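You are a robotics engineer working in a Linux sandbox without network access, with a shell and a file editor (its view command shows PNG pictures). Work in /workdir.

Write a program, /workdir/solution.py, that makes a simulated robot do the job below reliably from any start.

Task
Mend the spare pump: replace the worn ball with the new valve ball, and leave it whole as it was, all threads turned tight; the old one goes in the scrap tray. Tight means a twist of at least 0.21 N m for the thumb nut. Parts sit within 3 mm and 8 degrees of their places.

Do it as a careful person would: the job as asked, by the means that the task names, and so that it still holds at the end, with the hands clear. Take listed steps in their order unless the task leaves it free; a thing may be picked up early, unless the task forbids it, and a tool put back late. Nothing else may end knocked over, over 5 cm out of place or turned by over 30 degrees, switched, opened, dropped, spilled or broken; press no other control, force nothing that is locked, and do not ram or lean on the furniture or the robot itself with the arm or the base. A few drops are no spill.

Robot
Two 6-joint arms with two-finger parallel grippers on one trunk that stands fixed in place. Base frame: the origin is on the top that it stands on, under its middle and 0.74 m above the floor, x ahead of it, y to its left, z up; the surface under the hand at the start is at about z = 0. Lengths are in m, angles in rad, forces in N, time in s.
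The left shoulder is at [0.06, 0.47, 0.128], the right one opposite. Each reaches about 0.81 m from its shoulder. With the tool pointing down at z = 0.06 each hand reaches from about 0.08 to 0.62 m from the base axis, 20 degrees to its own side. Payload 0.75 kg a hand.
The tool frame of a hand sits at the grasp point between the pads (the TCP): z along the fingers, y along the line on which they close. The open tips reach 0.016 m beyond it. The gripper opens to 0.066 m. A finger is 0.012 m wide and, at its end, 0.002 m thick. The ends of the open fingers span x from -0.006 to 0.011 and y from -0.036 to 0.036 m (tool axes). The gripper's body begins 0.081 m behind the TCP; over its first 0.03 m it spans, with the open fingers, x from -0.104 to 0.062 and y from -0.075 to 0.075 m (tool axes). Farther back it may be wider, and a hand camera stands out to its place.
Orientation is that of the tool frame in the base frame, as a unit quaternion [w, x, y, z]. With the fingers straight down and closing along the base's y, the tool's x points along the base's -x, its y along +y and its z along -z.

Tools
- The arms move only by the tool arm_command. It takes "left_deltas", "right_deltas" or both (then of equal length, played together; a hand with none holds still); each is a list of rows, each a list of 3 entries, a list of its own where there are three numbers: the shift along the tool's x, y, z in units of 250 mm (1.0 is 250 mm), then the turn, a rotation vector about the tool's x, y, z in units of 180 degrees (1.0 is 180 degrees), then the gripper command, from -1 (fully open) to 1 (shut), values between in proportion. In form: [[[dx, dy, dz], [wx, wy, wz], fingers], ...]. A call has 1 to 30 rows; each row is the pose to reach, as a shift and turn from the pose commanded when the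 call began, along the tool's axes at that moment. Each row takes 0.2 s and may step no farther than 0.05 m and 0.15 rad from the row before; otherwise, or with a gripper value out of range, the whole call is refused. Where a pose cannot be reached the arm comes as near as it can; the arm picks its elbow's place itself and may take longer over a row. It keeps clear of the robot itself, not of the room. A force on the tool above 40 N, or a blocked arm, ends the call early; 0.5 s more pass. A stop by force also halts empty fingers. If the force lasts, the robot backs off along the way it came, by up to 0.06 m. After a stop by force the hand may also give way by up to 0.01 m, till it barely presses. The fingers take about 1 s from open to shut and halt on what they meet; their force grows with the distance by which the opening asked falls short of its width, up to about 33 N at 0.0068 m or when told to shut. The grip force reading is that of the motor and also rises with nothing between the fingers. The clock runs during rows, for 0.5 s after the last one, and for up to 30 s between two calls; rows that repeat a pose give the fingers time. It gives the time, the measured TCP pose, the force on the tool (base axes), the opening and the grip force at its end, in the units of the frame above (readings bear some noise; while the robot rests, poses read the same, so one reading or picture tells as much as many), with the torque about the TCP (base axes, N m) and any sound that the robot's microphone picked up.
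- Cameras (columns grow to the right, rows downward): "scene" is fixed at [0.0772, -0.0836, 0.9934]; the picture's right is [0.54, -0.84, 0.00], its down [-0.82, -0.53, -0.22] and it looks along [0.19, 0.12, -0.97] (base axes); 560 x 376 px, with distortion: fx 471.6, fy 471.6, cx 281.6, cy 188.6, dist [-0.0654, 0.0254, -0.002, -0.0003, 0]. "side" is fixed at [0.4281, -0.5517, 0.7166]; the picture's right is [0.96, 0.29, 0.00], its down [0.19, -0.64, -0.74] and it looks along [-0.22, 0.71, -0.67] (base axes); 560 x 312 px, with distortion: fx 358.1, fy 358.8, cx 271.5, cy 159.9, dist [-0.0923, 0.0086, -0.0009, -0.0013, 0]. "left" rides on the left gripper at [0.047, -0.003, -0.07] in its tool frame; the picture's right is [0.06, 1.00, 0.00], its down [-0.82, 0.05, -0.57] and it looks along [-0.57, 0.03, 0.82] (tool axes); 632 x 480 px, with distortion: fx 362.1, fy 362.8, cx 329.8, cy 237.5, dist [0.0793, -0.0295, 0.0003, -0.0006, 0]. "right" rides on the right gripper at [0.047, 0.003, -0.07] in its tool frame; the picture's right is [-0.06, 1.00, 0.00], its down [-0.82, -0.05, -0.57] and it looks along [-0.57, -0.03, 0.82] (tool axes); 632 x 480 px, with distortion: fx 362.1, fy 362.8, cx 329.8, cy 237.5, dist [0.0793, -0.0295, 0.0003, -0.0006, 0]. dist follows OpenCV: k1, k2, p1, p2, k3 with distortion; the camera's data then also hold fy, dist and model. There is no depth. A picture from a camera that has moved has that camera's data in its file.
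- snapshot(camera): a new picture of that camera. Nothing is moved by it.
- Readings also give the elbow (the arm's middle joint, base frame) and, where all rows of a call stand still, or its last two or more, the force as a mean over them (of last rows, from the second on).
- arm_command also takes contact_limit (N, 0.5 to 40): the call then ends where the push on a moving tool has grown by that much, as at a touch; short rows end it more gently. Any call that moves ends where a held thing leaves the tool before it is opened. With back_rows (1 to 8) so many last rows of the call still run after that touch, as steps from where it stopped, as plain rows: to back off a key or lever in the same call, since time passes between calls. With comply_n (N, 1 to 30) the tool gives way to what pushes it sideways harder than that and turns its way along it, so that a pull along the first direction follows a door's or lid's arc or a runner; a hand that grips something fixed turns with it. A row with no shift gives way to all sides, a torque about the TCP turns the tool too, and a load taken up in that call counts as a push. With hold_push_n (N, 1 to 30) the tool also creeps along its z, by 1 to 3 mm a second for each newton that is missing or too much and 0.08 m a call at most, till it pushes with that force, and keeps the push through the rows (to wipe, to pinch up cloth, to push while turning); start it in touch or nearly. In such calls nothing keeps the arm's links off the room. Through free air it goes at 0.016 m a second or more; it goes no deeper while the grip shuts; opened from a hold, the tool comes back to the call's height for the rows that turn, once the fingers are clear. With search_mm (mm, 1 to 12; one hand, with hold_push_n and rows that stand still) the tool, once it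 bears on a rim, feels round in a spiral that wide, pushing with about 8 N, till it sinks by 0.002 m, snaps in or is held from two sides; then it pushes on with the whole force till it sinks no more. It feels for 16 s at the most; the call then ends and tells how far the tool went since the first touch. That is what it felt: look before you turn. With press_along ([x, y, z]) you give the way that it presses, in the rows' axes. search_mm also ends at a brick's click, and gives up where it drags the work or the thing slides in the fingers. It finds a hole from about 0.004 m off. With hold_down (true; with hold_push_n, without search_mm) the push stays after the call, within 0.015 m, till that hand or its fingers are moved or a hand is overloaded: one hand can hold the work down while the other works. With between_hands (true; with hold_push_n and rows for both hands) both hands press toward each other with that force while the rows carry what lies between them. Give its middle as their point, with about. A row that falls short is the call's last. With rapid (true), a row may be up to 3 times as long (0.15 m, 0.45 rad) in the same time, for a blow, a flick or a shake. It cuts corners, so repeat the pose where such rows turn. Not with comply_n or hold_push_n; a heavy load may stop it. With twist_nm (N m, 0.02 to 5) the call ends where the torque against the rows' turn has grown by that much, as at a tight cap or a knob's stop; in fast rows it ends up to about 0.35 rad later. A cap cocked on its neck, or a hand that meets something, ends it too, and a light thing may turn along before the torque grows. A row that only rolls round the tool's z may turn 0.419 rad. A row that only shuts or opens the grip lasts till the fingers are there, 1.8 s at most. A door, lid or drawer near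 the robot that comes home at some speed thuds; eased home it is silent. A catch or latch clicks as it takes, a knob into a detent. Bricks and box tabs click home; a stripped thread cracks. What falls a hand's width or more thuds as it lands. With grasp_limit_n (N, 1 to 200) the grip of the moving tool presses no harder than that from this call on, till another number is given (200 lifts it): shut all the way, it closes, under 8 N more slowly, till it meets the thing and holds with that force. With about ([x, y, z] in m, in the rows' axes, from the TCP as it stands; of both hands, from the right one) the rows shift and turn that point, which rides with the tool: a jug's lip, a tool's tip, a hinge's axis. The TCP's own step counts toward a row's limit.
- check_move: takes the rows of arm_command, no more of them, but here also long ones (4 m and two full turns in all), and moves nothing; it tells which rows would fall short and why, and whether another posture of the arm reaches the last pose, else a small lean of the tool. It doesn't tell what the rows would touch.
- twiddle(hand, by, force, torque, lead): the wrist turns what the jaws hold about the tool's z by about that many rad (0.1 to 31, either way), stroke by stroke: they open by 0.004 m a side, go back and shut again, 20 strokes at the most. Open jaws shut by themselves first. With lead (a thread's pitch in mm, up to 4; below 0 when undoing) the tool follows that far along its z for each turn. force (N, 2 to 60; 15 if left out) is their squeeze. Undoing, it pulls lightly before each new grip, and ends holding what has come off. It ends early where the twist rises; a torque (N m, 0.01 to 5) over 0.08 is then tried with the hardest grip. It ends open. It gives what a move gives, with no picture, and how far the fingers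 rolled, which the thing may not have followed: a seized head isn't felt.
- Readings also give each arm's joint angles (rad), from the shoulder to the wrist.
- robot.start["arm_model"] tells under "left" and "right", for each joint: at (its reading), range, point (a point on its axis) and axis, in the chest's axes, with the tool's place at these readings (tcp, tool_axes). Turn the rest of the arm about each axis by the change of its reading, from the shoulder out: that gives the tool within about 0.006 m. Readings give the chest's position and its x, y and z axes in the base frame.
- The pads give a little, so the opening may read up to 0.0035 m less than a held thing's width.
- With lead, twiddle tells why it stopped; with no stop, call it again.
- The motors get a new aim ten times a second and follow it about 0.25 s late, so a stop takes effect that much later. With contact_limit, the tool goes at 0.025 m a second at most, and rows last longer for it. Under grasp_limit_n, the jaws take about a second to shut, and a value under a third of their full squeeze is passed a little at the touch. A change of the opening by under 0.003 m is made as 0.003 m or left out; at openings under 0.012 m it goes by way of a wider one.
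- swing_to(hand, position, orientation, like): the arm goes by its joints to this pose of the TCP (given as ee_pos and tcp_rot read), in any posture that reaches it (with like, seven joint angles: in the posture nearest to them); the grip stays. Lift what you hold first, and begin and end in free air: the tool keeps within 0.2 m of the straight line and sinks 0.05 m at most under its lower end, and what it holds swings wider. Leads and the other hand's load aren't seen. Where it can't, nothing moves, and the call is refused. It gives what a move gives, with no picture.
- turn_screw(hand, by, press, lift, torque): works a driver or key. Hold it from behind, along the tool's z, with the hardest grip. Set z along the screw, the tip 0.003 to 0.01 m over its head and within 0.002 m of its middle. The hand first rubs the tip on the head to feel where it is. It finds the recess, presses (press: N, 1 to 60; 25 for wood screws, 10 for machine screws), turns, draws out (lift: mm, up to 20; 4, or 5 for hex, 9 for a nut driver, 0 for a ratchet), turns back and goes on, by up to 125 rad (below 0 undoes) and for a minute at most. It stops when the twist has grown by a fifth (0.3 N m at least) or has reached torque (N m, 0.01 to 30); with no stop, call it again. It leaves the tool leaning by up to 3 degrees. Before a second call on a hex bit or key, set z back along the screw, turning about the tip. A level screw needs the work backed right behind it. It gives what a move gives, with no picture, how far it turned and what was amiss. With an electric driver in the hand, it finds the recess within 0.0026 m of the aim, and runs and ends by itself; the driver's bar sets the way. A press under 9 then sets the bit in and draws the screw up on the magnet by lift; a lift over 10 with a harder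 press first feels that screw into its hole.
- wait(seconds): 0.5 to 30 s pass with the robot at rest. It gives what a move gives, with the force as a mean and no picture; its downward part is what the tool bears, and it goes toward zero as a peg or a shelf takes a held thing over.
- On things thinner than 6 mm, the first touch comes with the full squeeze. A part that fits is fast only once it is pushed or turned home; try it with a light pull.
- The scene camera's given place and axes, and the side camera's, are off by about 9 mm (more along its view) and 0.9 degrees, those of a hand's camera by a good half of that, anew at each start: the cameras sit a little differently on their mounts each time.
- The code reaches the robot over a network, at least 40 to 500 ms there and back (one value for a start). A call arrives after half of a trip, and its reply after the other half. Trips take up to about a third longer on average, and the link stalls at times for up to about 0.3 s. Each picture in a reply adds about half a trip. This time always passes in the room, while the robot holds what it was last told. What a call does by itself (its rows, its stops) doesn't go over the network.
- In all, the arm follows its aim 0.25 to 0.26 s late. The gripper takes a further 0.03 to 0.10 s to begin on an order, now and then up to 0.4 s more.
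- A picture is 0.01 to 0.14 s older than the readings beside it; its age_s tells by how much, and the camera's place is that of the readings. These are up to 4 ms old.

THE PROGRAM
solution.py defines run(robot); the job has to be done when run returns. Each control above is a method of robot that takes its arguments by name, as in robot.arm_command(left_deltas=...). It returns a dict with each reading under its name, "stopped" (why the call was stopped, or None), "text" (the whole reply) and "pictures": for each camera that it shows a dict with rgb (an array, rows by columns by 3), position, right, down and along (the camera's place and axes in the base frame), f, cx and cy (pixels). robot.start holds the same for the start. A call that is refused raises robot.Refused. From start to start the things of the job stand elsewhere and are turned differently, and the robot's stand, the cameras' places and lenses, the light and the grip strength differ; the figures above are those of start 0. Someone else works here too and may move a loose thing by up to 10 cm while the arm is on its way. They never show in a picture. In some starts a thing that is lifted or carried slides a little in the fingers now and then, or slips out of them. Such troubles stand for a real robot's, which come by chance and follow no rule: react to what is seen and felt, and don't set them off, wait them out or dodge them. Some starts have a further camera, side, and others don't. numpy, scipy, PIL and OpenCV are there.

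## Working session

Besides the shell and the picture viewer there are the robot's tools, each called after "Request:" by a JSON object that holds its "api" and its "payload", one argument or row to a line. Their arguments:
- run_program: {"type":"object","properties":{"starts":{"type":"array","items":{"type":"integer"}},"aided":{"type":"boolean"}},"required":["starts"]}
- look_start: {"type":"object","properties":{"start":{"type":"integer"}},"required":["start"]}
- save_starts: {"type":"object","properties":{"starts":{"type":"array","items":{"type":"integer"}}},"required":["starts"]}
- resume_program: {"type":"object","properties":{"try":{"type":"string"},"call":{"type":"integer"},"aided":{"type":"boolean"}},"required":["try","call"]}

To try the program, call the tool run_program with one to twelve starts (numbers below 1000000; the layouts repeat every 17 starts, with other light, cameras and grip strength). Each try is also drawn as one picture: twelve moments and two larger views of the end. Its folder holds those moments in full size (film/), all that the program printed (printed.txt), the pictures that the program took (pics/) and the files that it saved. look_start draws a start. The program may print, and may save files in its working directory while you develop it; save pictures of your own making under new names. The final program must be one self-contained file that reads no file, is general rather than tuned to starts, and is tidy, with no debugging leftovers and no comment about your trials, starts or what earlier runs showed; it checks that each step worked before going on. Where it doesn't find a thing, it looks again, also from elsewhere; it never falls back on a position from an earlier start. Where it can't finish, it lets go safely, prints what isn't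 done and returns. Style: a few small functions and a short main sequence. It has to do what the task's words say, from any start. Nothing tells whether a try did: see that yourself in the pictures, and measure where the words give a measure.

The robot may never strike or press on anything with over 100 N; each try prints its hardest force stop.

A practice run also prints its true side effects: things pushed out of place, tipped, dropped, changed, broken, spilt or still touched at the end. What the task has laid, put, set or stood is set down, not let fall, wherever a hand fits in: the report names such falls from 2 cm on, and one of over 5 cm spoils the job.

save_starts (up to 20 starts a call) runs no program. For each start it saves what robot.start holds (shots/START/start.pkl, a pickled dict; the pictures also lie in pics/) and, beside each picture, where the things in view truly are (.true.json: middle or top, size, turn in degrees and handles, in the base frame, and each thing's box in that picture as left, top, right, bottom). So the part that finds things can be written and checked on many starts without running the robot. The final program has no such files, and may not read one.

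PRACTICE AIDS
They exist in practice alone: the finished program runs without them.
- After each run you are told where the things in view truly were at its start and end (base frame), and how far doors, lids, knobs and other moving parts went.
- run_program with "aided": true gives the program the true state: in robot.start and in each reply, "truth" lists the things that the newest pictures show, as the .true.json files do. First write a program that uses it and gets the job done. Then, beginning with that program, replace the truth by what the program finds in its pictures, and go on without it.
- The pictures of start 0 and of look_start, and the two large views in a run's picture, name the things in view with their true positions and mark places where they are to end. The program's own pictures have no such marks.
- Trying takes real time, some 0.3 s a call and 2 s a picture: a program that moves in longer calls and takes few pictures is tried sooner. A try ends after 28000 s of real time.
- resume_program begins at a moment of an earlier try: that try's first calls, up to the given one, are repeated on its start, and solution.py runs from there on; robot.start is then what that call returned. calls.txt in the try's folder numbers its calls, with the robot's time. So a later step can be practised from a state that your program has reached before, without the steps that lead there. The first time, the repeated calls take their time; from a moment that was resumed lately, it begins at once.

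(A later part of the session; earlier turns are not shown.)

```bash
cd /workdir; cat runs/008_start4/log.txt | cut -c1-260
```

```text
#6 9.3 fit 17 0.28
#6 9.3 fit 17 0.93
#6 9.3 err [ 2.2 -8.3  0.1]mm [-1.62 -2.45  3.17]deg
#8 10.7 fit 17 0.93
#8 10.7 err [ 2.  -7.8 -0.4]mm [-1.35 -2.23  3.24]deg
#9 11.9 down l at [235.8 118.7 128.7] lean [ -0.3  -0.7 -11.3] lag [ 0.7 -1.2  6.7]mm [-0.37 -0.62 -0.28]deg f [-0.5 -0.2  1.9] tq [0.05 0.05 0.01] w 0.04
#10 12.7 settled l at [235.3 120.2 122.7] lean [ -0.3  -0.7 -11.3] lag [ 0.8 -0.7  6. ]mm [-0.37 -0.62 -0.28]deg f [ 0.4 -1.   2.4] tq [0.08 0.07 0.03] w 0.04
#13 19.8 rolled l at [234.8 120.4 120.9] lean [ -0.3  -0.7 169.6] lag [ 0.3 -0.4  3.1]mm [-0.36 -0.57 -0.95]deg f [-1.3  3.4  5.3] tq [-0.1  -0.22 -0.02] w 0.0262
#17 29.3 rolled l at [235.  120.2 120.4] lean [ -0.3  -0.6 169.6] lag [ 0.5 -0.6  1.4]mm [-0.29 -0.48 -0.94]deg f [-2.2  0.2 -0.9] tq [-0.08 -0.3  -0.01] w 0.0262
#21 39.0 rolled l at [234.8 120.6 121.2] lean [ -0.   -0.5 170.3] lag [ 0.3 -0.1  1.1]mm [-0.06 -0.39 -0.2 ]deg f [-1.5  1.4  3.1] tq [-0.12 -0.04 -0.04] w 0.0262
#25 48.7 rolled l at [234.7 120.5 122.1] lean [ -0.   -0.5 169.3] lag [ 0.2 -0.2  0.8]mm [-0.05 -0.36 -1.25]deg f [-1.3  1.6  3.1] tq [ 0.03 -0.26 -0.03] w 0.0262
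#29 58.2 rolled l at [234.9 120.5 122.7] lean [ -0.1  -0.6 169.4] lag [ 0.4 -0.1  0.3]mm [-0.12 -0.46 -1.09]deg f [-0.5  0.6  3.8] tq [ 0.   -0.26 -0.04] w 0.0262
#33 67.7 rolled l at [234.8 120.5 122.5] lean [  0.   -0.4 169.4] lag [ 0.3 -0.1 -1.1]mm [ 0.02 -0.28 -1.08]deg f [-0.9  1.5  3.2] tq [-0.01 -0.27  0.01] w 0.0246
#37 77.2 rolled l at [234.9 120.8 123.4] lean [  0.2  -0.3 169.7] lag [ 0.4  0.3 -1.3]mm [ 0.18 -0.27 -0.75]deg f [-0.7  1.4 -2.1] tq [-0.08 -0.06 -0.02] w 0.0246
#41 86.8 rolled l at [234.6 120.6 123.9] lean [  0.3  -0.3 169.6] lag [ 0.1  0.1 -2. ]mm [ 0.25 -0.17 -0.91]deg f [0.2 1.6 1.1] tq [-0.07 -0.06 -0.02] w 0.0244
#42 87.6 pull l at [234.1 121.7 131.2] lean [  0.8   0.2 170.4] lag [-0.4  1.2 -8.7]mm [ 0.85  0.21 -0.07]deg f [-0.7  1.2 -1.7] tq [-0.14 -0.04  0.01] w 0.0244
#43 87.6 [('thumb nut', [0.234, 0.121, 0.126], 33.0, 1), ('thumb nut', [0.235, -0.1, 0.11], -90.0, 0)]
#44 88.7 up l at [234.5 121.8 158.3] lean [  2.    0.8 170.5] lag [  0.3   0.2 -12.9]mm [1.16 0.59 0.18]deg f [ 0.2  0.4 -3.4] tq [-0.08 -0.01 -0.03] w 0.0244
#47 91.0 [('thumb nut', [0.235, 0.122, 0.157], -133.0, 2), ('thumb nut', [0.235, -0.1, 0.11], -90.0, 0)]
#48 93.9 over l at [201.2 297.1  47.9] lean [-0.8 -0.8 -6.8] lag [ 1.  -2.8  3.9]mm [-0.81 -0.67 -0.31]deg f [ 0.7 -0.8  0.7] tq [0.02 0.06 0.  ] w 0.0244
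#49 93.9 [('thumb nut', [0.201, 0.298, 0.041], -131.0, 1), ('thumb nut', [0.235, -0.1, 0.11], -90.0, 0)]
#50 95.0 set l at [201.  297.4  46. ] lean [-0.8 -0.8 -6.8] lag [ 0.8 -2.5  2. ]mm [-0.81 -0.67 -0.31]deg f [ 0.9 -0.3  1.6] tq [0.07 0.08 0.  ] w 0.0244
#51 95.0 [('thumb nut', [0.201, 0.299, 0.04], -131.0, 1), ('thumb nut', [0.235, -0.1, 0.11], -90.0, 0)]
#52 96.3 open l at [200.7 297.7  44.7] lean [-0.6 -0.6 -6.6] lag [ 0.5 -2.2  0.7]mm [-0.6  -0.53 -0.15]deg f [-0.4 -0.1  1. ] tq [0.03 0.05 0.03] w 0.0396
#53 97.2  l at [197.8 302.2  67.5] lean [ 0.5  0.2 -6.6] lag [-2.4  2.3 -6.5]mm [0.53 0.26 0.12]deg f [ 0.2  0.4 -2. ] tq [-0.05 -0.06 -0.04] w 0.0396
#54 97.2 [('thumb nut', [0.243, 0.277, 0.012], -110.0, 180), ('thumb nut', [0.235, -0.1, 0.11], -90.0, 0)]
#55 100.5  l at [276.2 423.4 266.5] lean [-0.6 -0.3 11.4] lag [-4.2  0.5 -3.5]mm [-0.65 -0.15 -0.77]deg f [-1.3  0.2 -3.4] tq [-0.05 -0.07 -0.02] w 0.0396
#57 104.3 fit 14 0.91
#57 104.3 err [-5.2 -2.4  1.2]mm [ 2.22  1.67 -2.08]deg
#59 105.5 fit 14 0.94
#59 105.5 err [-5.5 -2.6  0.4]mm [ 2.2   1.65 -2.32]deg
#62 108.3 down r at [ 234.3 -100.   130.4] lean [ 0.7 -0.5  9.7] lag [-0.8 -0.   8.4]mm [ 0.74 -0.49  0.05]deg f [ 0.4 -0.1  1.9] tq [-0.09  0.09  0.  ] w 0.04
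#67 112.6 settled r at [ 235.7 -100.3  121. ] lean [ 0.7 -0.5  9.8] lag [0.2 0.2 5.4]mm [ 0.74 -0.49 -0.02]deg f [-1.2 -0.9  0.2] tq [ 0.05  0.04 -0.02] w 0.04
#70 119.9 rolled r at [ 234.7 -100.1  120.9] lean [  0.6  -0.3 163.1] lag [-0.9  0.4  4.2]mm [ 0.7  -0.26 -0.91]deg f [-1.7 -2.1  3.4] tq [ 0.02  0.25 -0.05] w 0.0262
#74 129.7 rolled r at [ 234.2 -100.7  121.2] lean [  0.3  -0.1 163.2] lag [-1.3 -0.2  3.3]mm [ 0.34 -0.05 -0.82]deg f [-2.  -3.7  3. ] tq [ 0.21  0.21 -0.03] w 0.0262
#78 139.2 rolled r at [ 234.6 -100.1  121.5] lean [  0.4  -0.1 163.4] lag [-0.9  0.4  2.5]mm [ 0.49 -0.1  -0.67]deg f [-1.7  0.   4.9] tq [ 0.06  0.18 -0.02] w 0.0262
#82 148.7 rolled r at [ 234.2 -100.5  122. ] lean [  0.2  -0.1 163.2] lag [-1.2  0.   1.8]mm [ 0.24 -0.1  -0.83]deg f [-0.5 -1.6  3.7] tq [ 0.22  0.17 -0.02] w 0.0262
#86 158.3 rolled r at [ 234.2 -100.7  122.8] lean [  0.   -0.1 163.2] lag [-1.2 -0.2  1.5]mm [ 0.09 -0.04 -0.84]deg f [-1.1 -2.6 -1.1] tq [ 0.31  0.2  -0.05] w 0.0262
#90 167.8 rolled r at [ 234.  -100.7  122.4] lean [  0.   -0.1 163.5] lag [-1.3 -0.2 -0.1]mm [ 0.08 -0.04 -0.59]deg f [-0.9 -1.6  0.7] tq [ 0.29  0.18 -0.05] w 0.0246
#91 168.7 pull r at [ 234.2 -100.6  122.4] lean [ -1.2   0.5 164. ] lag [ -1.1  -0.1 -16. ]mm [-1.2   0.49 -0.11]deg f [  3.2   4.1 -27.9] tq [0.62 0.06 0.01] w 0.0246
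#92 168.7 [('thumb nut', [0.243, 0.277, 0.012], -110.0, 180), ('thumb nut', [0.235, -0.1, 0.117], 94.0, 0)]
#97 179.9 rolled r at [ 234.5 -100.2  121.4] lean [ -0.2  -0.  163.5] lag [-0.8  0.3 -2.2]mm [-0.17 -0.04 -0.6 ]deg f [-0.1  1.  -0.5] tq [ 0.07 -0.01 -0.01] w 0.0242
#98 180.8 pull r at [ 234.3 -101.1  128.2] lean [ -1.    0.3 164.2] lag [-1.  -0.6 -9.2]mm [-0.95  0.23 -0.  ]deg f [ 0.7  1.1 -3.6] tq [ 0.15 -0.02  0.02] w 0.0242
#99 180.8 [('thumb nut', [0.243, 0.277, 0.012], -110.0, 180), ('thumb nut', [0.235, -0.101, 0.125], 65.0, 1)]
#100 181.8 up r at [ 234.2 -102.7  154.9] lean [ -2.2   0.7 164. ] lag [ -0.1  -1.6 -13.3]mm [-1.2   0.43 -0.28]deg f [-0.2  0.4 -2.4] tq [ 0.09 -0.02  0.01] w 0.0242
#103 184.1 [('thumb nut', [0.243, 0.277, 0.012], -110.0, 180), ('thumb nut', [0.235, -0.103, 0.156], -100.0, 2)]
#104 187.2 over r at [ 200.4 -300.3   48.3] lean [ 0.9 -0.7  6.7] lag [ 0.3 -0.3  4.3]mm [ 0.99 -0.69 -0.1 ]deg f [ 0.3 -1.1  1. ] tq [-0.03  0.06 -0.05] w 0.0242
#105 187.2 [('thumb nut', [0.243, 0.277, 0.012], -110.0, 180), ('thumb nut', [0.201, -0.299, 0.043], -107.0, 1)]
#106 189.8 arm_command ["stopped in row 1 (right hand): the force on the tool changed by as much as was asked; the commanded pose now lies on the row's line, as far along as the tool got"]
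#106 189.8 set r at [ 201.5 -299.1   16.6] lean [ 1.  -0.7  7. ] lag [0. 0. 0.]mm [0. 0. 0.]deg f [ 0.8 -0.3  2.7] tq [-0.05  0.02  0.02] w 0.0242
#107 189.8 [('thumb nut', [0.243, 0.277, 0.012], -110.0, 180), ('thumb nut', [0.203, -0.298, 0.012], -107.0, 1)]
#108 191.3 open r at [ 205.  -301.    17.2] lean [ 0.7 -1.4  8.7] lag [ 3.6 -2.   0.6]mm [-0.39 -0.74  0.59]deg f [ 5.3 -4.7  6.4] tq [-0.06  0.11  0.06] w 0.0392
#109 192.4  r at [ 198.9 -303.3   67.3] lean [-0.9  0.6  6.8] lag [-1.2 -3.3 -6.7]mm [-0.93  0.58 -0.3 ]deg f [-0.2  0.6 -1.6] tq [ 0.01 -0.08 -0.01] w 0.04
#110 192.4 [('thumb nut', [0.243, 0.277, 0.012], -110.0, 180), ('thumb nut', [0.203, -0.298, 0.012], -107.0, 0)]
#111 195.7  r at [ 276.8 -422.8  268.3] lean [  0.3  -0.2 -11.7] lag [-3.4  0.4 -1.7]mm [ 0.31 -0.21  0.67]deg f [-2.1 -0.9 -2.1] tq [ 0.07 -0.06  0.01] w 0.04
#113 198.9 fit 11 0.9
#113 198.9 err [ 3.2 -7.9 -0.6]mm [-1.53 -2.24  2.58]deg
#124 207.8 fit 11 0.92
#124 207.8 err [ 3.1 -8.   0.5]mm [-1.54 -2.19  2.9 ]deg
#124 207.8 at port l at [235.2  10.5 154.7] lean [-0.1 -0.2 68.9] lag [-5.2  1.  -2.3]mm [-0.12 -0.15 -0.52]deg f [-1.8  5.6 -1.7] tq [-0.1   0.02  0.  ] w 0.0396
#125 209.1 grip l at [235.5   9.9 156.2] lean [ 0.  -0.2 68.9] lag [-4.9  0.4 -0.8]mm [-0.   -0.15 -0.52]deg f [-2.2  5.6  0.6] tq [-0.29 -0.04 -0.02] w 0.0293
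#126 209.1 fit 11 0.91
#126 209.1 err [ 3.1 -8.2 -0.2]mm [-1.48 -2.31  2.85]deg
#127 210.2 lift l at [234.   10.5 160.3] lean [ 0.4 -0.2 69.1] lag [-1.1  0.6 -8.7]mm [ 0.4  -0.14 -0.13]deg f [ 0.4  2.  -6.9] tq [-0.24 -0.1  -0.05] w 0.0293
#128 210.2 [('valve ball', [0.393, 0.041, 0.011], 95.0, 0), ('manifold', [0.234, 0.011, 0.127], -90.0, 0), ('ball rest', [0.315, -0.24, 0.006], -90.0, 0)]
#129 211.4 lift l at [234.2  10.2 177.4] lean [ 0.4 -0.3 69.3] lag [-0.9  0.3 -6.6]mm [ 0.4  -0.25 -0.02]deg f [ 0.4  3.7 -5.9] tq [-0.28 -0.11 -0.14] w 0.0293
#130 211.4 [('valve ball', [0.393, 0.041, 0.011], 95.0, 0), ('manifold', [0.234, 0.011, 0.145], -90.0, 0), ('ball rest', [0.315, -0.24, 0.006], -90.0, 0)]
#131 212.5 lift l at [233.2  10.6 200. ] lean [ 0.4 -0.4 69.5] lag [-1.8  0.7 -4. ]mm [ 0.4  -0.37  0.09]deg f [-2.7  6.4 -5.1] tq [-0.05 -0.05  0.02] w 0.0293
#132 212.5 [('valve ball', [0.393, 0.041, 0.011], 95.0, 0), ('manifold', [0.233, 0.012, 0.167], -90.0, 0), ('ball rest', [0.315, -0.24, 0.006], -90.0, 0)]
#133 213.6 lift l at [232.7  10.7 209.5] lean [ 0.4 -0.3 69.6] lag [-2.3  0.8 -4.5]mm [ 0.4  -0.26  0.21]deg f [-1.6  6.2 -5.7] tq [-0.02 -0.1   0.  ] w 0.0293
#134 213.6 [('valve ball', [0.393, 0.041, 0.011], 95.0, 0), ('manifold', [0.233, 0.012, 0.177], -90.0, 1), ('ball rest', [0.315, -0.24, 0.006], -90.0, 0)]
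#135 217.5 over l at [359.9 399.   99.3] lean [-0.6 -0.1 12.8] lag [-0.3 -1.1  3.3]mm [-0.71 -0.06 -0.47]deg f [ 0.9  0.1 -1.1] tq [0.01 0.04 0.  ] w 0.0293
#136 217.5 [('manifold', [0.357, 0.405, 0.065], -89.0, 1)]
#137 218.6 set l at [360.1 399.   97.1] lean [-0.6 -0.3 12.8] lag [-0.1 -1.1  1.1]mm [-0.72 -0.17 -0.47]deg f [ 0.2 -0.9 -0.9] tq [ 0.01  0.09 -0.05] w 0.0293
#140 220.5 [('manifold', [0.357, 0.408, 0.034], -89.0, 0)]
#142 222.6 [{'name': 'valve ball', 'centre': [0.235, 0.055, 0.108], 'size': [0.022, 0.022, 0.022], 'yaw': -90.0, 'tilt': 0, 'foot_top_z': [0.097, 0.119]}, {'name': 'ball cage', 'centre': [0.234, 0.056, 0.111], 'size': [0.034, 0.034, 0.03], 'yaw': -89.0, 'tilt'
#143 225.8  l at [229.6  33.3 199.5] lean [-0.1 -0.3 68.3] lag [-5.4  3.4 -0.5]mm [-0.06 -0.27 -0.48]deg f [-1.9  5.2 -2.4] tq [-0.01 -0.03 -0.04] w 0.066
#145 227.3  l at [230.6  53.3 148.9] lean [ 1.4  0.2 67.4] lag [ -4.4  -1.7 -11.1]mm [ 1.43  0.21 -0.35]deg f [ 1.6 -5.9  0.9] tq [0.03 0.07 0.01] w 0.066
#147 228.7  l at [196.7  56.6 128.8] lean [ 1.4  0.1 71.3] lag [  1.6   1.8 -11.2]mm [ 1.47  0.09 -0.35]deg f [ 1.2 -4.8 -0.2] tq [ 0.05 -0.04 -0.01] w 0.066
#149 231.0  l at [201.7 100.1 131.4] lean [ 1.2  0.1 28.9] lag [-3.4  0.2 -8.6]mm [1.18 0.07 0.  ]deg f [ 1.4 -3.8  0.6] tq [0.05 0.05 0.03] w 0.066
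#151 233.5  l at [232.  122.5 138.6] lean [  1.6   0.4 -26.6] lag [ -3.1   2.6 -11.4]mm [ 1.58  0.34 -0.27]deg f [-0.1 -0.6 -1.6] tq [-0.05 -0.08  0.01] w 0.066
#153 235.0  l at [232.1  59.7 166.7] lean [  0.1  -0.3 -22.9] lag [-3.   4.8 -3.3]mm [ 0.13 -0.26 -0.2 ]deg f [-1.3  3.7 -1.5] tq [-0.04 -0.05 -0.01] w 0.066
#156 242.7  r at [237.  -13.3 197. ] lean [ -0.3   0.  -68.6] lag [ 2.  -3.3 -3. ]mm [-0.3 -0.   0.2]deg f [-2.2 -5.8 -1.9] tq [ 0.04 -0.03 -0.01] w 0.04
#158 244.2  r at [234.6 -33.8 145.6] lean [ -2.    0.6 -68. ] lag [ -0.4   1.2 -14.4]mm [-1.98  0.55  0.16]deg f [2.  5.4 1.2] tq [-0.1   0.05  0.01] w 0.04
#160 245.7  r at [197.3 -35.8 125.6] lean [ -2.2   0.5 -72.6] lag [  2.3  -0.8 -14.4]mm [-2.18  0.37 -0.19]deg f [1.7 6.3 0.5] tq [-0.05  0.01  0.01] w 0.04
#162 248.0  r at [204.3 -79.6 127.4] lean [ -1.9   0.4 -29.9] lag [ -0.8   0.4 -12.6]mm [-1.91  0.35 -0.38]deg f [1.8 5.5 0.5] tq [-0.14 -0.01  0.  ] w 0.04
#164 250.5  r at [210.8 -95.9 127.4] lean [-3.   3.4 22.4] lag [-24.6   4.1 -22.6]mm [-2.98  3.36  0.43]deg f [-17.4  -1.4  -7.6] tq [ 0.05  0.28 -0.23] w 0.0374
#166 252.0  r at [233.4 -38.8 166.6] lean [-0.3 -0.2 21.7] lag [-1.6 -3.8 -3.4]mm [-0.29 -0.19 -0.17]deg f [-0.9 -4.7 -1.5] tq [ 0.05 -0.01  0.04] w 0.04
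```

```bash
cd /workdir; ls; ls runs; wc -l src/* dev/*; cat mk.sh; cat dev/rec.py
```

```text
__pycache__
an1.py
an2.py
ba.py
dev
dv.py
fing.pkl
fing.py
fing2.py
fing3.py
mk.sh
mont.py
pics
runs
shots
solution.py
src
start0
t1.py
t2.py
t3.py
t4.py
t5.py
tab.py
tmp_res.pkl
view
002_start0
003_start0
006_start0
007_start1
007_start10
007_start11
007_start12
007_start13
007_start14
007_start15
007_start4
007_start5
007_start7
007_start8
007_start9
008_start4
008_start5
008_start8
008_start9
   64 src/10_geom.py
   72 src/20_shape.py
   17 src/25_parts.py
  236 src/30_vision.py
  140 src/40_arm.py
   43 src/50_scene.py
   23 dev/e1.py
   25 dev/e2.py
   24 dev/e3.py
   16 dev/e4.py
   41 dev/e5.py
   57 dev/lib0.py
   47 dev/rec.py
  805 total
#!/bin/bash
# mk.sh main.py [rec path] [calls]
( cat src/[0-8]*.py $1; if [ -n "$2" ]; then echo "REPLAY=('/workdir/runs/$2/rec.pkl',$3)"; else echo "REPLAY=()"; fi; cat dev/rec.py ) > solution.py
python3 -m py_compile solution.py; date


import pickle, os, time, traceback, zlib
np.set_printoptions(precision=4, suppress=True, linewidth=200)
def g6(d): return f"{(d[:3]*1000).round(1)}mm {np.degrees(d[3:]).round(2)}deg"
class Rec:
    def __init__(s, robot, replay=None, upto=0):
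        s.robot=robot; s.Refused=getattr(robot,'Refused',KeyError); s.n=0; s.t=0; s.old=[]; s.upto=upto
        if replay:
            f=open(replay,'rb')
            while True:
                try: s.old.append(pickle.load(f))
                except EOFError: break
        s.start=s.old[0] if s.old else robot.start
        s.f=open('rec.pkl' if robot else os.devnull,'wb'); pickle.dump(s.start,s.f); s.truth=s.start.get('truth')
    def __getattr__(s,name):
        def call(**kw):
            s.n+=1
            if s.n<=s.upto:
                n0,kw0,r=s.old[s.n]
                assert n0==name,(s.n,n0,name)
            else:
                try: r=getattr(s.robot,name)(**kw)
                except s.Refused as e:
                    s.n-=1; print('REFUSED',name,e); raise
            pickle.dump((name,kw,r),s.f); s.f.flush()
            s.t=r.get('time',s.t)
            if 'truth' in r: s.truth=r['truth']
            if name!='snapshot':
                extra=[l for l in r['text'].split('\n') if not l.startswith(('left_','right_','chest','time','left joints','right joints','truth'))]
                if extra and s.n>s.upto*bool(s.robot): say(name,extra)
            return r
        return call
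def say(*a):
    print(f'#{REC.n} {REC.t}',*a,file=LOGF,flush=True)
_run=run
def run(robot):
    global REC,LOGF
    LOGF=open('log.txt','w') if robot else None
    REC=Rec(robot,*REPLAY); t=time.time()
    try: _run(REC)
    except Exception: print(traceback.format_exc())
    print('wall',round(time.time()-t),'cpu',round(time.process_time()), time.strftime('%X'))

def DEBUG(picture,shape,found,share,information): say('fit',len(shape),round(float(share),2))
def st(a,tag=''): say(tag,a.side[0],'at',(a.tool[:3,3]*1000).round(1),'lean',np.degrees(a.posture(a.tool)[3:]).round(1),'lag',g6(gap(a.aim,a.read)),'f',a.force,'tq',a.torque,'w',a.width)
def tr(*names): say([(t['name'],t['centre'],t['yaw'],t['tilt']) for t in REC.truth or [] if 'centre' in t and any(n in t['name'] for n in names)])
```

```bash
cd /workdir; cat src/10_geom.py src/20_shape.py src/25_parts.py
```

```text
import copy
import itertools

import cv2
import numpy as np
from scipy.spatial.transform import Rotation

MM = 0.001
UP = np.array([0.0, 0.0, 1.0])


class Trouble(Exception):
    """A step did not work out."""


# ---------------------------------------------------------------- poses

def pose(place=(0, 0, 0), turn=(0, 0, 0)):
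    """A 4 x 4 pose from a place and a rotation vector."""
    frame = np.eye(4)
    frame[:3, :3] = cv2.Rodrigues(np.array(turn, float))[0]
    frame[:3, 3] = place
    return frame


def inv(frame):
    return np.linalg.inv(frame)


def apply(frame, points):
    return np.asarray(points) @ frame[:3, :3].T + frame[:3, 3]


def nudged(frame, change):
    """The frame shifted by change[:3] and turned about its origin by change[3:], in its parent's axes."""
    result = pose(frame[:3, 3] + change[:3], change[3:] if len(change) > 3 else (0, 0, 0))
    result[:3, :3] = result[:3, :3] @ frame[:3, :3]
    return result


def raised(frame, height):
    return nudged(frame, UP * height)


def gap(start, end):
    """The change with which nudged takes start to end."""
    return np.r_[end[:3, 3] - start[:3, 3], Rotation.from_matrix(end[:3, :3] @ start[:3, :3].T).as_rotvec()]


def size(vector):
    return np.linalg.norm(vector, axis=-1)


def unit(vector):
    return vector / np.maximum(size(vector), 1e-12)[..., None]


def heading(frame):
    return np.arctan2(-frame[0, 1], frame[1, 1])


def downward(place, yaw=0.0):
    """The tool pose with the fingers straight down; at yaw 0 they close along y."""
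    return pose(place, (0, 0, yaw)) @ pose(turn=(0, np.pi, 0))


# ---------------------------------------------------------------- shapes

class Solid:
    """A convex body through stacked rings of corners: its faces, and points along its edges."""

    def __init__(self, rings, drawn=True):
        rings = np.array(rings) * MM
        ahead = np.roll(rings, -1, 1)
        walls = unit(np.cross(ahead[:-1] - rings[:-1], rings[1:] - rings[:-1]))
        lid = np.broadcast_to(unit(rings[-1].mean(0) - rings[0].mean(0)), rings[:1].shape)
        faces = np.concatenate([-lid, walls, lid])
        self.corners = rings.reshape(-1, 3)
        self.normals = np.vstack([-lid[0, 0], *walls, lid[0, 0]])
        self.offsets = np.sum(self.normals * np.vstack([rings[0, 0], *rings[:-1], rings[-1, 0]]), 1)
        edges = np.concatenate([np.stack([rings, ahead, faces[:-1], faces[1:]], 2),
                                np.stack([rings[:-1], rings[1:], np.roll(walls, 1, 1), walls], 2)])
        start, end, one, other = edges.reshape(-1, 4, 3).transpose(1, 0, 2)
        counts = np.maximum(1, np.round(size(end - start) / (2 * MM))).astype(int) * drawn
        index = np.repeat(np.arange(len(counts)), counts)
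        share = (np.cumsum(counts)[index] - np.arange(len(index)) - 0.5) / counts[index]
        run = (end - start)[index]
        self.edges = np.stack([start[index] + share[:, None] * run, unit(run), one[index], other[index]], 1)

    def at(self, frame):
        """A copy of the body at another pose."""
        other = copy.copy(self)
        other.corners = apply(frame, self.corners)
        other.normals = self.normals @ frame[:3, :3].T
        other.offsets = self.offsets + other.normals @ frame[:3, 3]
        other.edges = self.edges @ frame[:3, :3].T
        other.edges[:, 0] += frame[:3, 3]
        return other

    def distances(self, points):
        return (points @ self.normals.T - self.offsets).max(-1)

    def hides(self, points, eye):
        """Which points lie behind or in the body, as seen from the eye."""
        out = points @ self.normals.T - self.offsets + 0.05 * MM
        rate = (eye - points) @ self.normals.T + 1e-12
        share = -out / rate
        return np.where(rate < 0, share, 0).max(1).clip(0) < np.where(rate > 0, share, 1).min(1)


def turned(profile, y=0.0, sides=40, x=0.0, drawn=True):
    """An upright body of revolution, or a prism, from (radius, height) pairs in mm."""
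    angles = np.arange(sides) * 2 * np.pi / sides
    return Solid([[(x + r * np.cos(a), y + r * np.sin(a), z) for a in angles] for r, z in profile], drawn)


def block(half_x, half_y, low, high, drawn=True):
    """An upright box, in mm."""
    corners = ((1, 1), (-1, 1), (-1, -1), (1, -1))
    return Solid([[(a * half_x, b * half_y, z) for a, b in corners] for z in (low, high)], drawn)


def placed(shape, frame):
    return [solid.at(frame) for solid in shape]


def outline(shape, eye):
    """Points on the outlines and creases of a list of solids that the eye sees, and their directions."""
    points, along, one, other = np.concatenate([solid.edges for solid in shape]).transpose(1, 0, 2)
    view = unit(eye - points)
    first, second = np.sum(one * view, 1), np.sum(other * view, 1)
    crease = (np.sum(one * other, 1) < 0.85) & (np.minimum(first, second) > 0.15)
    index = np.flatnonzero(((first > 0) != (second > 0)) | crease)
    for solid in shape:
        index = index[~solid.hides(points[index], eye)]
    return points[index], along[index]


# ---------------------------------------------------------------- the parts, each upright on its own origin

DECK, PLATE, STUD_Y, SEAT_Y, PITCH = 88 * MM, 10 * MM, 110 * MM, 45 * MM, 1.25 * MM

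BODY = [block(27, 128, 72, 88), block(51.2, 110, 0, 4), block(37, 36, 8, 66, False), block(30, 88, 8, 68, False)]
MANIFOLD = [block(27, 128, 0, 10), turned([(15, 50), (15, 68)], sides=6), turned([(6.8, 68), (6.8, 68.06)]),
            block(12, 25, 18, 42, False), block(9, 9, 40, 50, False)]
MANIFOLD += [turned([(23.6, 10), (23.6, 43.3), (20, 47.3)], y) for y in (45, -45)]
NUT = [turned([(8.5, 0), (8.5, 13)]), turned([(13.85, 13), (13.85, 24)]), turned([(4.2, 24), (4.2, 24.06)], sides=20)]
TRAY = [block(45, 60, 0, 30)]
REST = [block(20, 75, 0, 12)]
LEAFLET = [Solid([[(96, 210, 0), (-96, 210, 0), (-96, -210, 0), (96, -210, 0)],
                  [(46, 210, 265), (42, 210, 265), (42, -210, 265), (46, -210, 265)]], False)]
MAST = [turned([(55, 0), (55, 12), (40, 45)], sides=12), turned([(26, 0), (26, 800)], sides=12)]
ARM_FOOT = [turned([(105, 0), (105, 30), (70, 180)], sides=12)]
```

```bash
cd /workdir; cat src/30_vision.py
```

```text
# ---------------------------------------------------------------- pictures

class Picture:
    """A picture with its lens; frame is the camera's pose and blind marks the pixels to ignore.

    hue holds the log ratios of red to green and of green to blue, less those of the table (the cast).
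    """

    def __init__(self, data, cast=None):
        self.rgb = np.asarray(data["rgb"], np.float32)[..., :3]
        self.lens = np.array([[data["f"], 0, data["cx"]], [0, data.get("fy", data["f"]), data["cy"]], [0, 0, 1]])
        self.dist = np.array(data.get("dist", np.zeros(5)), float)
        self.frame = pose(data["position"], Rotation.from_matrix(
            np.array([data["right"], data["down"], data["along"]]).T).as_rotvec())
        self.blind = np.zeros(self.rgb.shape[:2], np.uint8)
        self.tone = np.log(cv2.GaussianBlur(self.rgb, (0, 0), 0.7) + 0.6 * np.median(self.rgb))
        hue = -np.diff(np.log(cv2.GaussianBlur(self.rgb, (0, 0), 0.8) + 4))
        self.cast = np.median(hue[self.rgb[..., 1] >= np.median(self.rgb[..., 1])], 0) if cast is None else cast
        glare = self.rgb[..., :1] > 243
        self.hue = (hue - self.cast) * np.where(glare, np.float32(1.8), np.float32(1))

    def pixels(self, points):
        """Where points given in the camera's frame show."""
        x, y = np.moveaxis((points[..., :2] / np.maximum(points[..., 2:], 1e-3)).clip(-1.3, 1.3), -1, 0)
        k1, k2, p1, p2, k3 = self.dist
        r = x * x + y * y
        bulge = 1 + r * (k1 + r * (k2 + r * k3))
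        bent = np.stack([x * bulge + 2 * p1 * x * y + p2 * (r + 2 * x * x),
                         y * bulge + 2 * p2 * x * y + p1 * (r + 2 * y * y)], -1)
        return bent * np.diag(self.lens)[:2] + self.lens[:2, 2]

    def shows_at(self, points):
        """Where points given in the base frame show."""
        return self.pixels(apply(inv(self.frame), points))

    def rays(self, pixels):
        flat = cv2.undistortPoints(np.reshape(pixels, (-1, 1, 2)).astype(float), self.lens, self.dist)[:, 0]
        return unit(np.c_[flat, np.ones(len(flat))]) @ self.frame[:3, :3].T

    def on_level(self, pixels, height):
        """The points at a given height that pixels show."""
        rays = self.rays(pixels)
        return self.frame[:3, 3] + rays * (height - self.frame[2, 3]) / np.minimum(rays[:, 2:], -0.01)

    def clear(self, pixels):
        """Which pixels lie in the picture and are not to be ignored."""
        inner = pixels.clip(3, np.array(self.blind.shape[::-1]) - 4)
        column, row = np.moveaxis(np.round(inner).astype(int), -1, 0)
        return np.all(inner == pixels, -1) & (self.blind[row, column] == 0)

    def edges_across(self, pixels, normals, reach):
        """Offsets along the normals at which edges lie, and their strengths from 0 to 1."""
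        steps = np.arange(-reach - 2, reach + 2.1)
        line = pixels[:, None] + steps[:, None] * normals[:, None]
        aside = (normals[:, ::-1] * (1, -1))[:, None]
        tone = np.mean([sample(self.tone, line + k * aside) for k in (-1.5, 0, 1.5)], 0)
        slope = contrast(tone[:, 2:] - tone[:, :-2])
        before, here, after = slope[:, :-2], slope[:, 1:-1], slope[:, 2:]
        offsets = steps[2:-2] + ((after - before) / np.maximum(4 * here - 2 * before - 2 * after, 1e-9)).clip(-1, 1)
        return offsets, np.where((here >= before) & (here > after), edginess(here), 0)


def sample(image, pixels):
    return cv2.remap(image, pixels.astype(np.float32), None, cv2.INTER_LINEAR, borderMode=cv2.BORDER_REPLICATE)


def contrast(change):
    """The size of a change of tone; hue counts for more than brightness."""
    grey = change.mean(-1)
    return np.sqrt(grey ** 2 + 2 * np.sum((change - grey[..., None]) ** 2, -1))


def edginess(slope):
    excess = np.maximum(slope - 0.012, 0)
    return excess / (excess + 0.04)


def traced(picture, points, along, seen):
    """For edge points of a thing at the pose seen (camera frame): those in view, their pixels and normals."""
    pixels = picture.pixels(apply(seen, points))
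    run = picture.pixels(apply(seen, points + along * 1e-4)) - pixels
    keep = picture.clear(pixels)
    return points[keep], pixels[keep], unit(run[keep])[:, ::-1] * (1, -1)


def fit_edges(picture, edges, seen, leeway, reaches=(10, 6, 3, 2), prior=None):
    """Move a thing's pose in the camera frame till its edges lie on the picture's.

    edges(eye) gives its edge points; leeway is how far it may be from the prior along and about its own axes.
    Returns the pose, the share of the edge points that found an edge, and the fit's information matrix.
    """
    prior = seen if prior is None else prior
    stiffness = np.diag(np.array(leeway, float) ** -2)
    share, information = 0.0, np.zeros((6, 6))
    for reach in reaches:
        points, pixels, normals = traced(picture, *edges(inv(seen)[:3, 3]), seen)
        if len(points) < 12:
            return seen, 0.0, information
        offsets, strengths = picture.edges_across(pixels, normals, reach)

        def shifts(frame):
            return np.sum((picture.pixels(apply(frame, points)) - pixels) * normals, 1)

        slopes = np.array([shifts(seen @ pose(d[:3], d[3:])) for d in np.eye(6) * 1e-5]).T / 1e-5
        for spread in np.array([0.6, 0.45, 0.35, 0.3]) * reach:
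            misses = offsets - shifts(seen)[:, None]
            votes = strengths / (1 + (misses / spread) ** 2 / 2) ** 2
            best = np.arange(len(votes)), (votes * strengths).argmax(1)
            weighted = slopes.T * votes[best] / (2 * spread) ** 2
            information = weighted @ slopes
            change = np.linalg.solve(information + stiffness,
                                     weighted @ misses[best] + stiffness @ gap(np.eye(4), inv(seen) @ prior))
            seen = seen @ pose(change[:3], change[3:])
        share = np.mean((strengths[best] > 0.15) & (np.abs(misses[best]) < 1.2))
    return seen, share, information


def shifted_guesses(picture, edges, seen, reach, count):
    """The poses, shifted across the view by up to reach pixels, at which a thing's edges meet most edges."""
    points, pixels, normals = traced(picture, *edges(inv(seen)[:3, 3]), seen)
    if len(points) < 12:
        return []
    half = cv2.pyrDown(picture.tone)
    down, right = np.gradient(half, axis=(0, 1))
    span = reach // 2
    maps = []
    for angle in np.arange(12) * np.pi / 12:
        across = contrast(right * np.cos(angle) + down * np.sin(angle))
        along = contrast(down * np.cos(angle) - right * np.sin(angle))
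        found = edginess(2 * (across - 2 * along)) * (picture.blind[::2, ::2] == 0)
        maps.append(np.pad(cv2.GaussianBlur(cv2.dilate(found, np.ones((3, 3))), (0, 0), 1), span))
    score = np.zeros((2 * span + 1,) * 2)
    bins = np.round(np.arctan2(normals[:, 1], normals[:, 0]) * 12 / np.pi).astype(int) % 12
    for (u, v), k in zip(np.round(pixels / 2).astype(int), bins):
        score += maps[k][v:v + 2 * span + 1, u:u + 2 * span + 1]
    peaks = np.argwhere(score == cv2.dilate(score, np.ones((7, 7))))
    peaks = peaks[np.argsort(-score[tuple(peaks.T)])[:count]]
    scale = 2 * np.median(apply(seen, points)[:, 2]) / picture.lens[0, 0]
    return [pose(((u - span) * scale, (v - span) * scale, 0)) @ seen for v, u in peaks]


def finger_edges(opening):
    """Points on the three straight lines of each finger's outline, in the tool frame."""
    lines = [((8.2, 3.2, 14.1), (16.0, 18.4, -23.4), 25), ((5.8, 0, 16.5), (-0.9, 0, 16.6), 12),
             ((-2.9, 0.2, 14.6), (-15.4, 3.5, -21.4), 30)]
    points = np.vstack([np.linspace(a, b, count) for a, b, count in lines]) * MM + (0, opening / 2, 0)
    along = np.vstack([[unit(np.subtract(b, a))] * count for a, b, count in lines])
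    return np.vstack([points, points * (1, -1, 1)]), np.vstack([along, along * (1, -1, 1)])


def finger_mask(picture, mount, opening):
    """The pixels that the fingers cover, with a margin."""
    tip = [(7.7, 0, 16.6), (7.7, 2.2, 16.6), (-2.2, 0, 16.6), (-2.2, 2.2, 16.6)]
    middle = [(17, 4, -28), (17, 20.5, -28), (-18, 4, -28), (-18, 20.5, -28)]
    root = [(21, 5, -42), (21, 34, -42), (-30, 5, -68), (10, 40, -68), (10, 5, -68)]
    mask = np.zeros_like(picture.blind)
    for corners in (tip + middle, middle + root):
        for side in (1, -1):
            points = (np.array(corners) * MM + (0, opening / 2, 0)) * (1, side, 1)
            cover(mask, picture, apply(inv(mount), points))
    return cv2.dilate(mask, np.ones((9, 9)))


def cover(mask, picture, corners):
    """Mark the pixels of the convex body with these corners (camera frame)."""
    if len(corners) < 12:
        corners = np.linspace(corners[:, None], corners[None], 30).reshape(-1, 3)
    corners = corners[corners[:, 2] > 0.75 * np.abs(corners[:, :2]).max(1)]
    if len(corners):
        cv2.fillConvexPoly(mask, cv2.convexHull(np.round(picture.pixels(corners)).astype(np.int32)), 255)


def camera_mount(picture, nominal, opening):
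    """The camera's pose on the hand, from the outline of the dark open fingers, and how well it fits."""
    grey = picture.rgb.mean(2)
    dark = np.percentile(grey, 20)
    tone = picture.tone
    picture.tone = np.dstack([cv2.GaussianBlur(grey, (0, 0), 0.7).clip(1.7 * dark) / np.median(grey)] * 3)

    def edges(_):
        return finger_edges(opening)

    fits = [fit_edges(picture, edges, guess, [0.01] * 3 + [0.006] * 3, (20, 12, 6, 3, 2), inv(nominal))
            for depth in (-0.008, 0, 0.008)
            for guess in shifted_guesses(picture, edges, pose((0, 0, depth)) @ inv(nominal), 50, 2)]
    picture.tone = tone
    seen, share, _ = max(fits, key=lambda fit: fit[1])
    return inv(seen), share


def locate(picture, shape, seen, leeway, enough=0.7):
    """A shape's pose in the camera frame, sought in ever wider circles round the expected one; or None."""
    def edges(eye):
        return outline(shape, eye)

    def rounds():
        yield [seen]
        yield shifted_guesses(picture, edges, seen, 70, 3)
        pivot = pose(apply(inv(seen), (0, 0, 0.1)))
        for turn in np.vstack([np.diag(leeway[3:]), -np.diag(leeway[3:])])[[2, 5, 0, 3, 1, 4]]:
            if size(turn) > 0.03:
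                yield shifted_guesses(picture, edges, seen @ pivot @ pose(turn=1.4 * turn) @ inv(pivot), 70, 2)

    for guesses in rounds():
        fits = [fit_edges(picture, edges, guess, leeway, (14, 10, 6, 4, 3, 2), seen) for guess in guesses]
        found, share, information = max(fits, key=lambda fit: fit[1], default=(None, 0, None))
        DEBUG(picture, shape, found, share, information)  #D
        if share >= enough:
            return found
    return None


HUES = {"table": (0, 0), "carton": (0.16, 0.22), "wood": (0.31, 0.3), "brass": (0.17, 0.5),
        "green": (-0.7, 0.52), "red": (1.0, 0.02), "blue": (-0.6, -0.3)}


def coloured(picture, name):
    """The pixels whose hue is nearer to the named one than to any other."""
    nearest = np.argmin([size(picture.hue - np.float32(hue)) for hue in HUES.values()], 0)
    return (nearest == list(HUES).index(name)) & (picture.blind == 0)


def patches(picture, hue, height, least, most):
    """Patches of a hue that lie at a height and whose area is in a range (cm2), as (pose, area), largest first."""
    found = []
    for contour in cv2.findContours(coloured(picture, hue).astype(np.uint8), cv2.RETR_EXTERNAL, 1)[0]:
        rim = np.concatenate([contour + corner for corner in itertools.product((-0.5, 0.5), repeat=2)])
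        points = picture.on_level(rim, height)[:, :2].astype(np.float32)
        area = cv2.contourArea(cv2.convexHull(points)) * 1e4
        middle, (width, length), angle = cv2.minAreaRect(points)
        if least < area < most:
            yaw = (angle + 90 * (width > length) + 90) % 180 - 90
            found.append((pose((*middle, 0), UP * np.radians(yaw)), area))
    return sorted(found, key=lambda patch: -patch[1])
```

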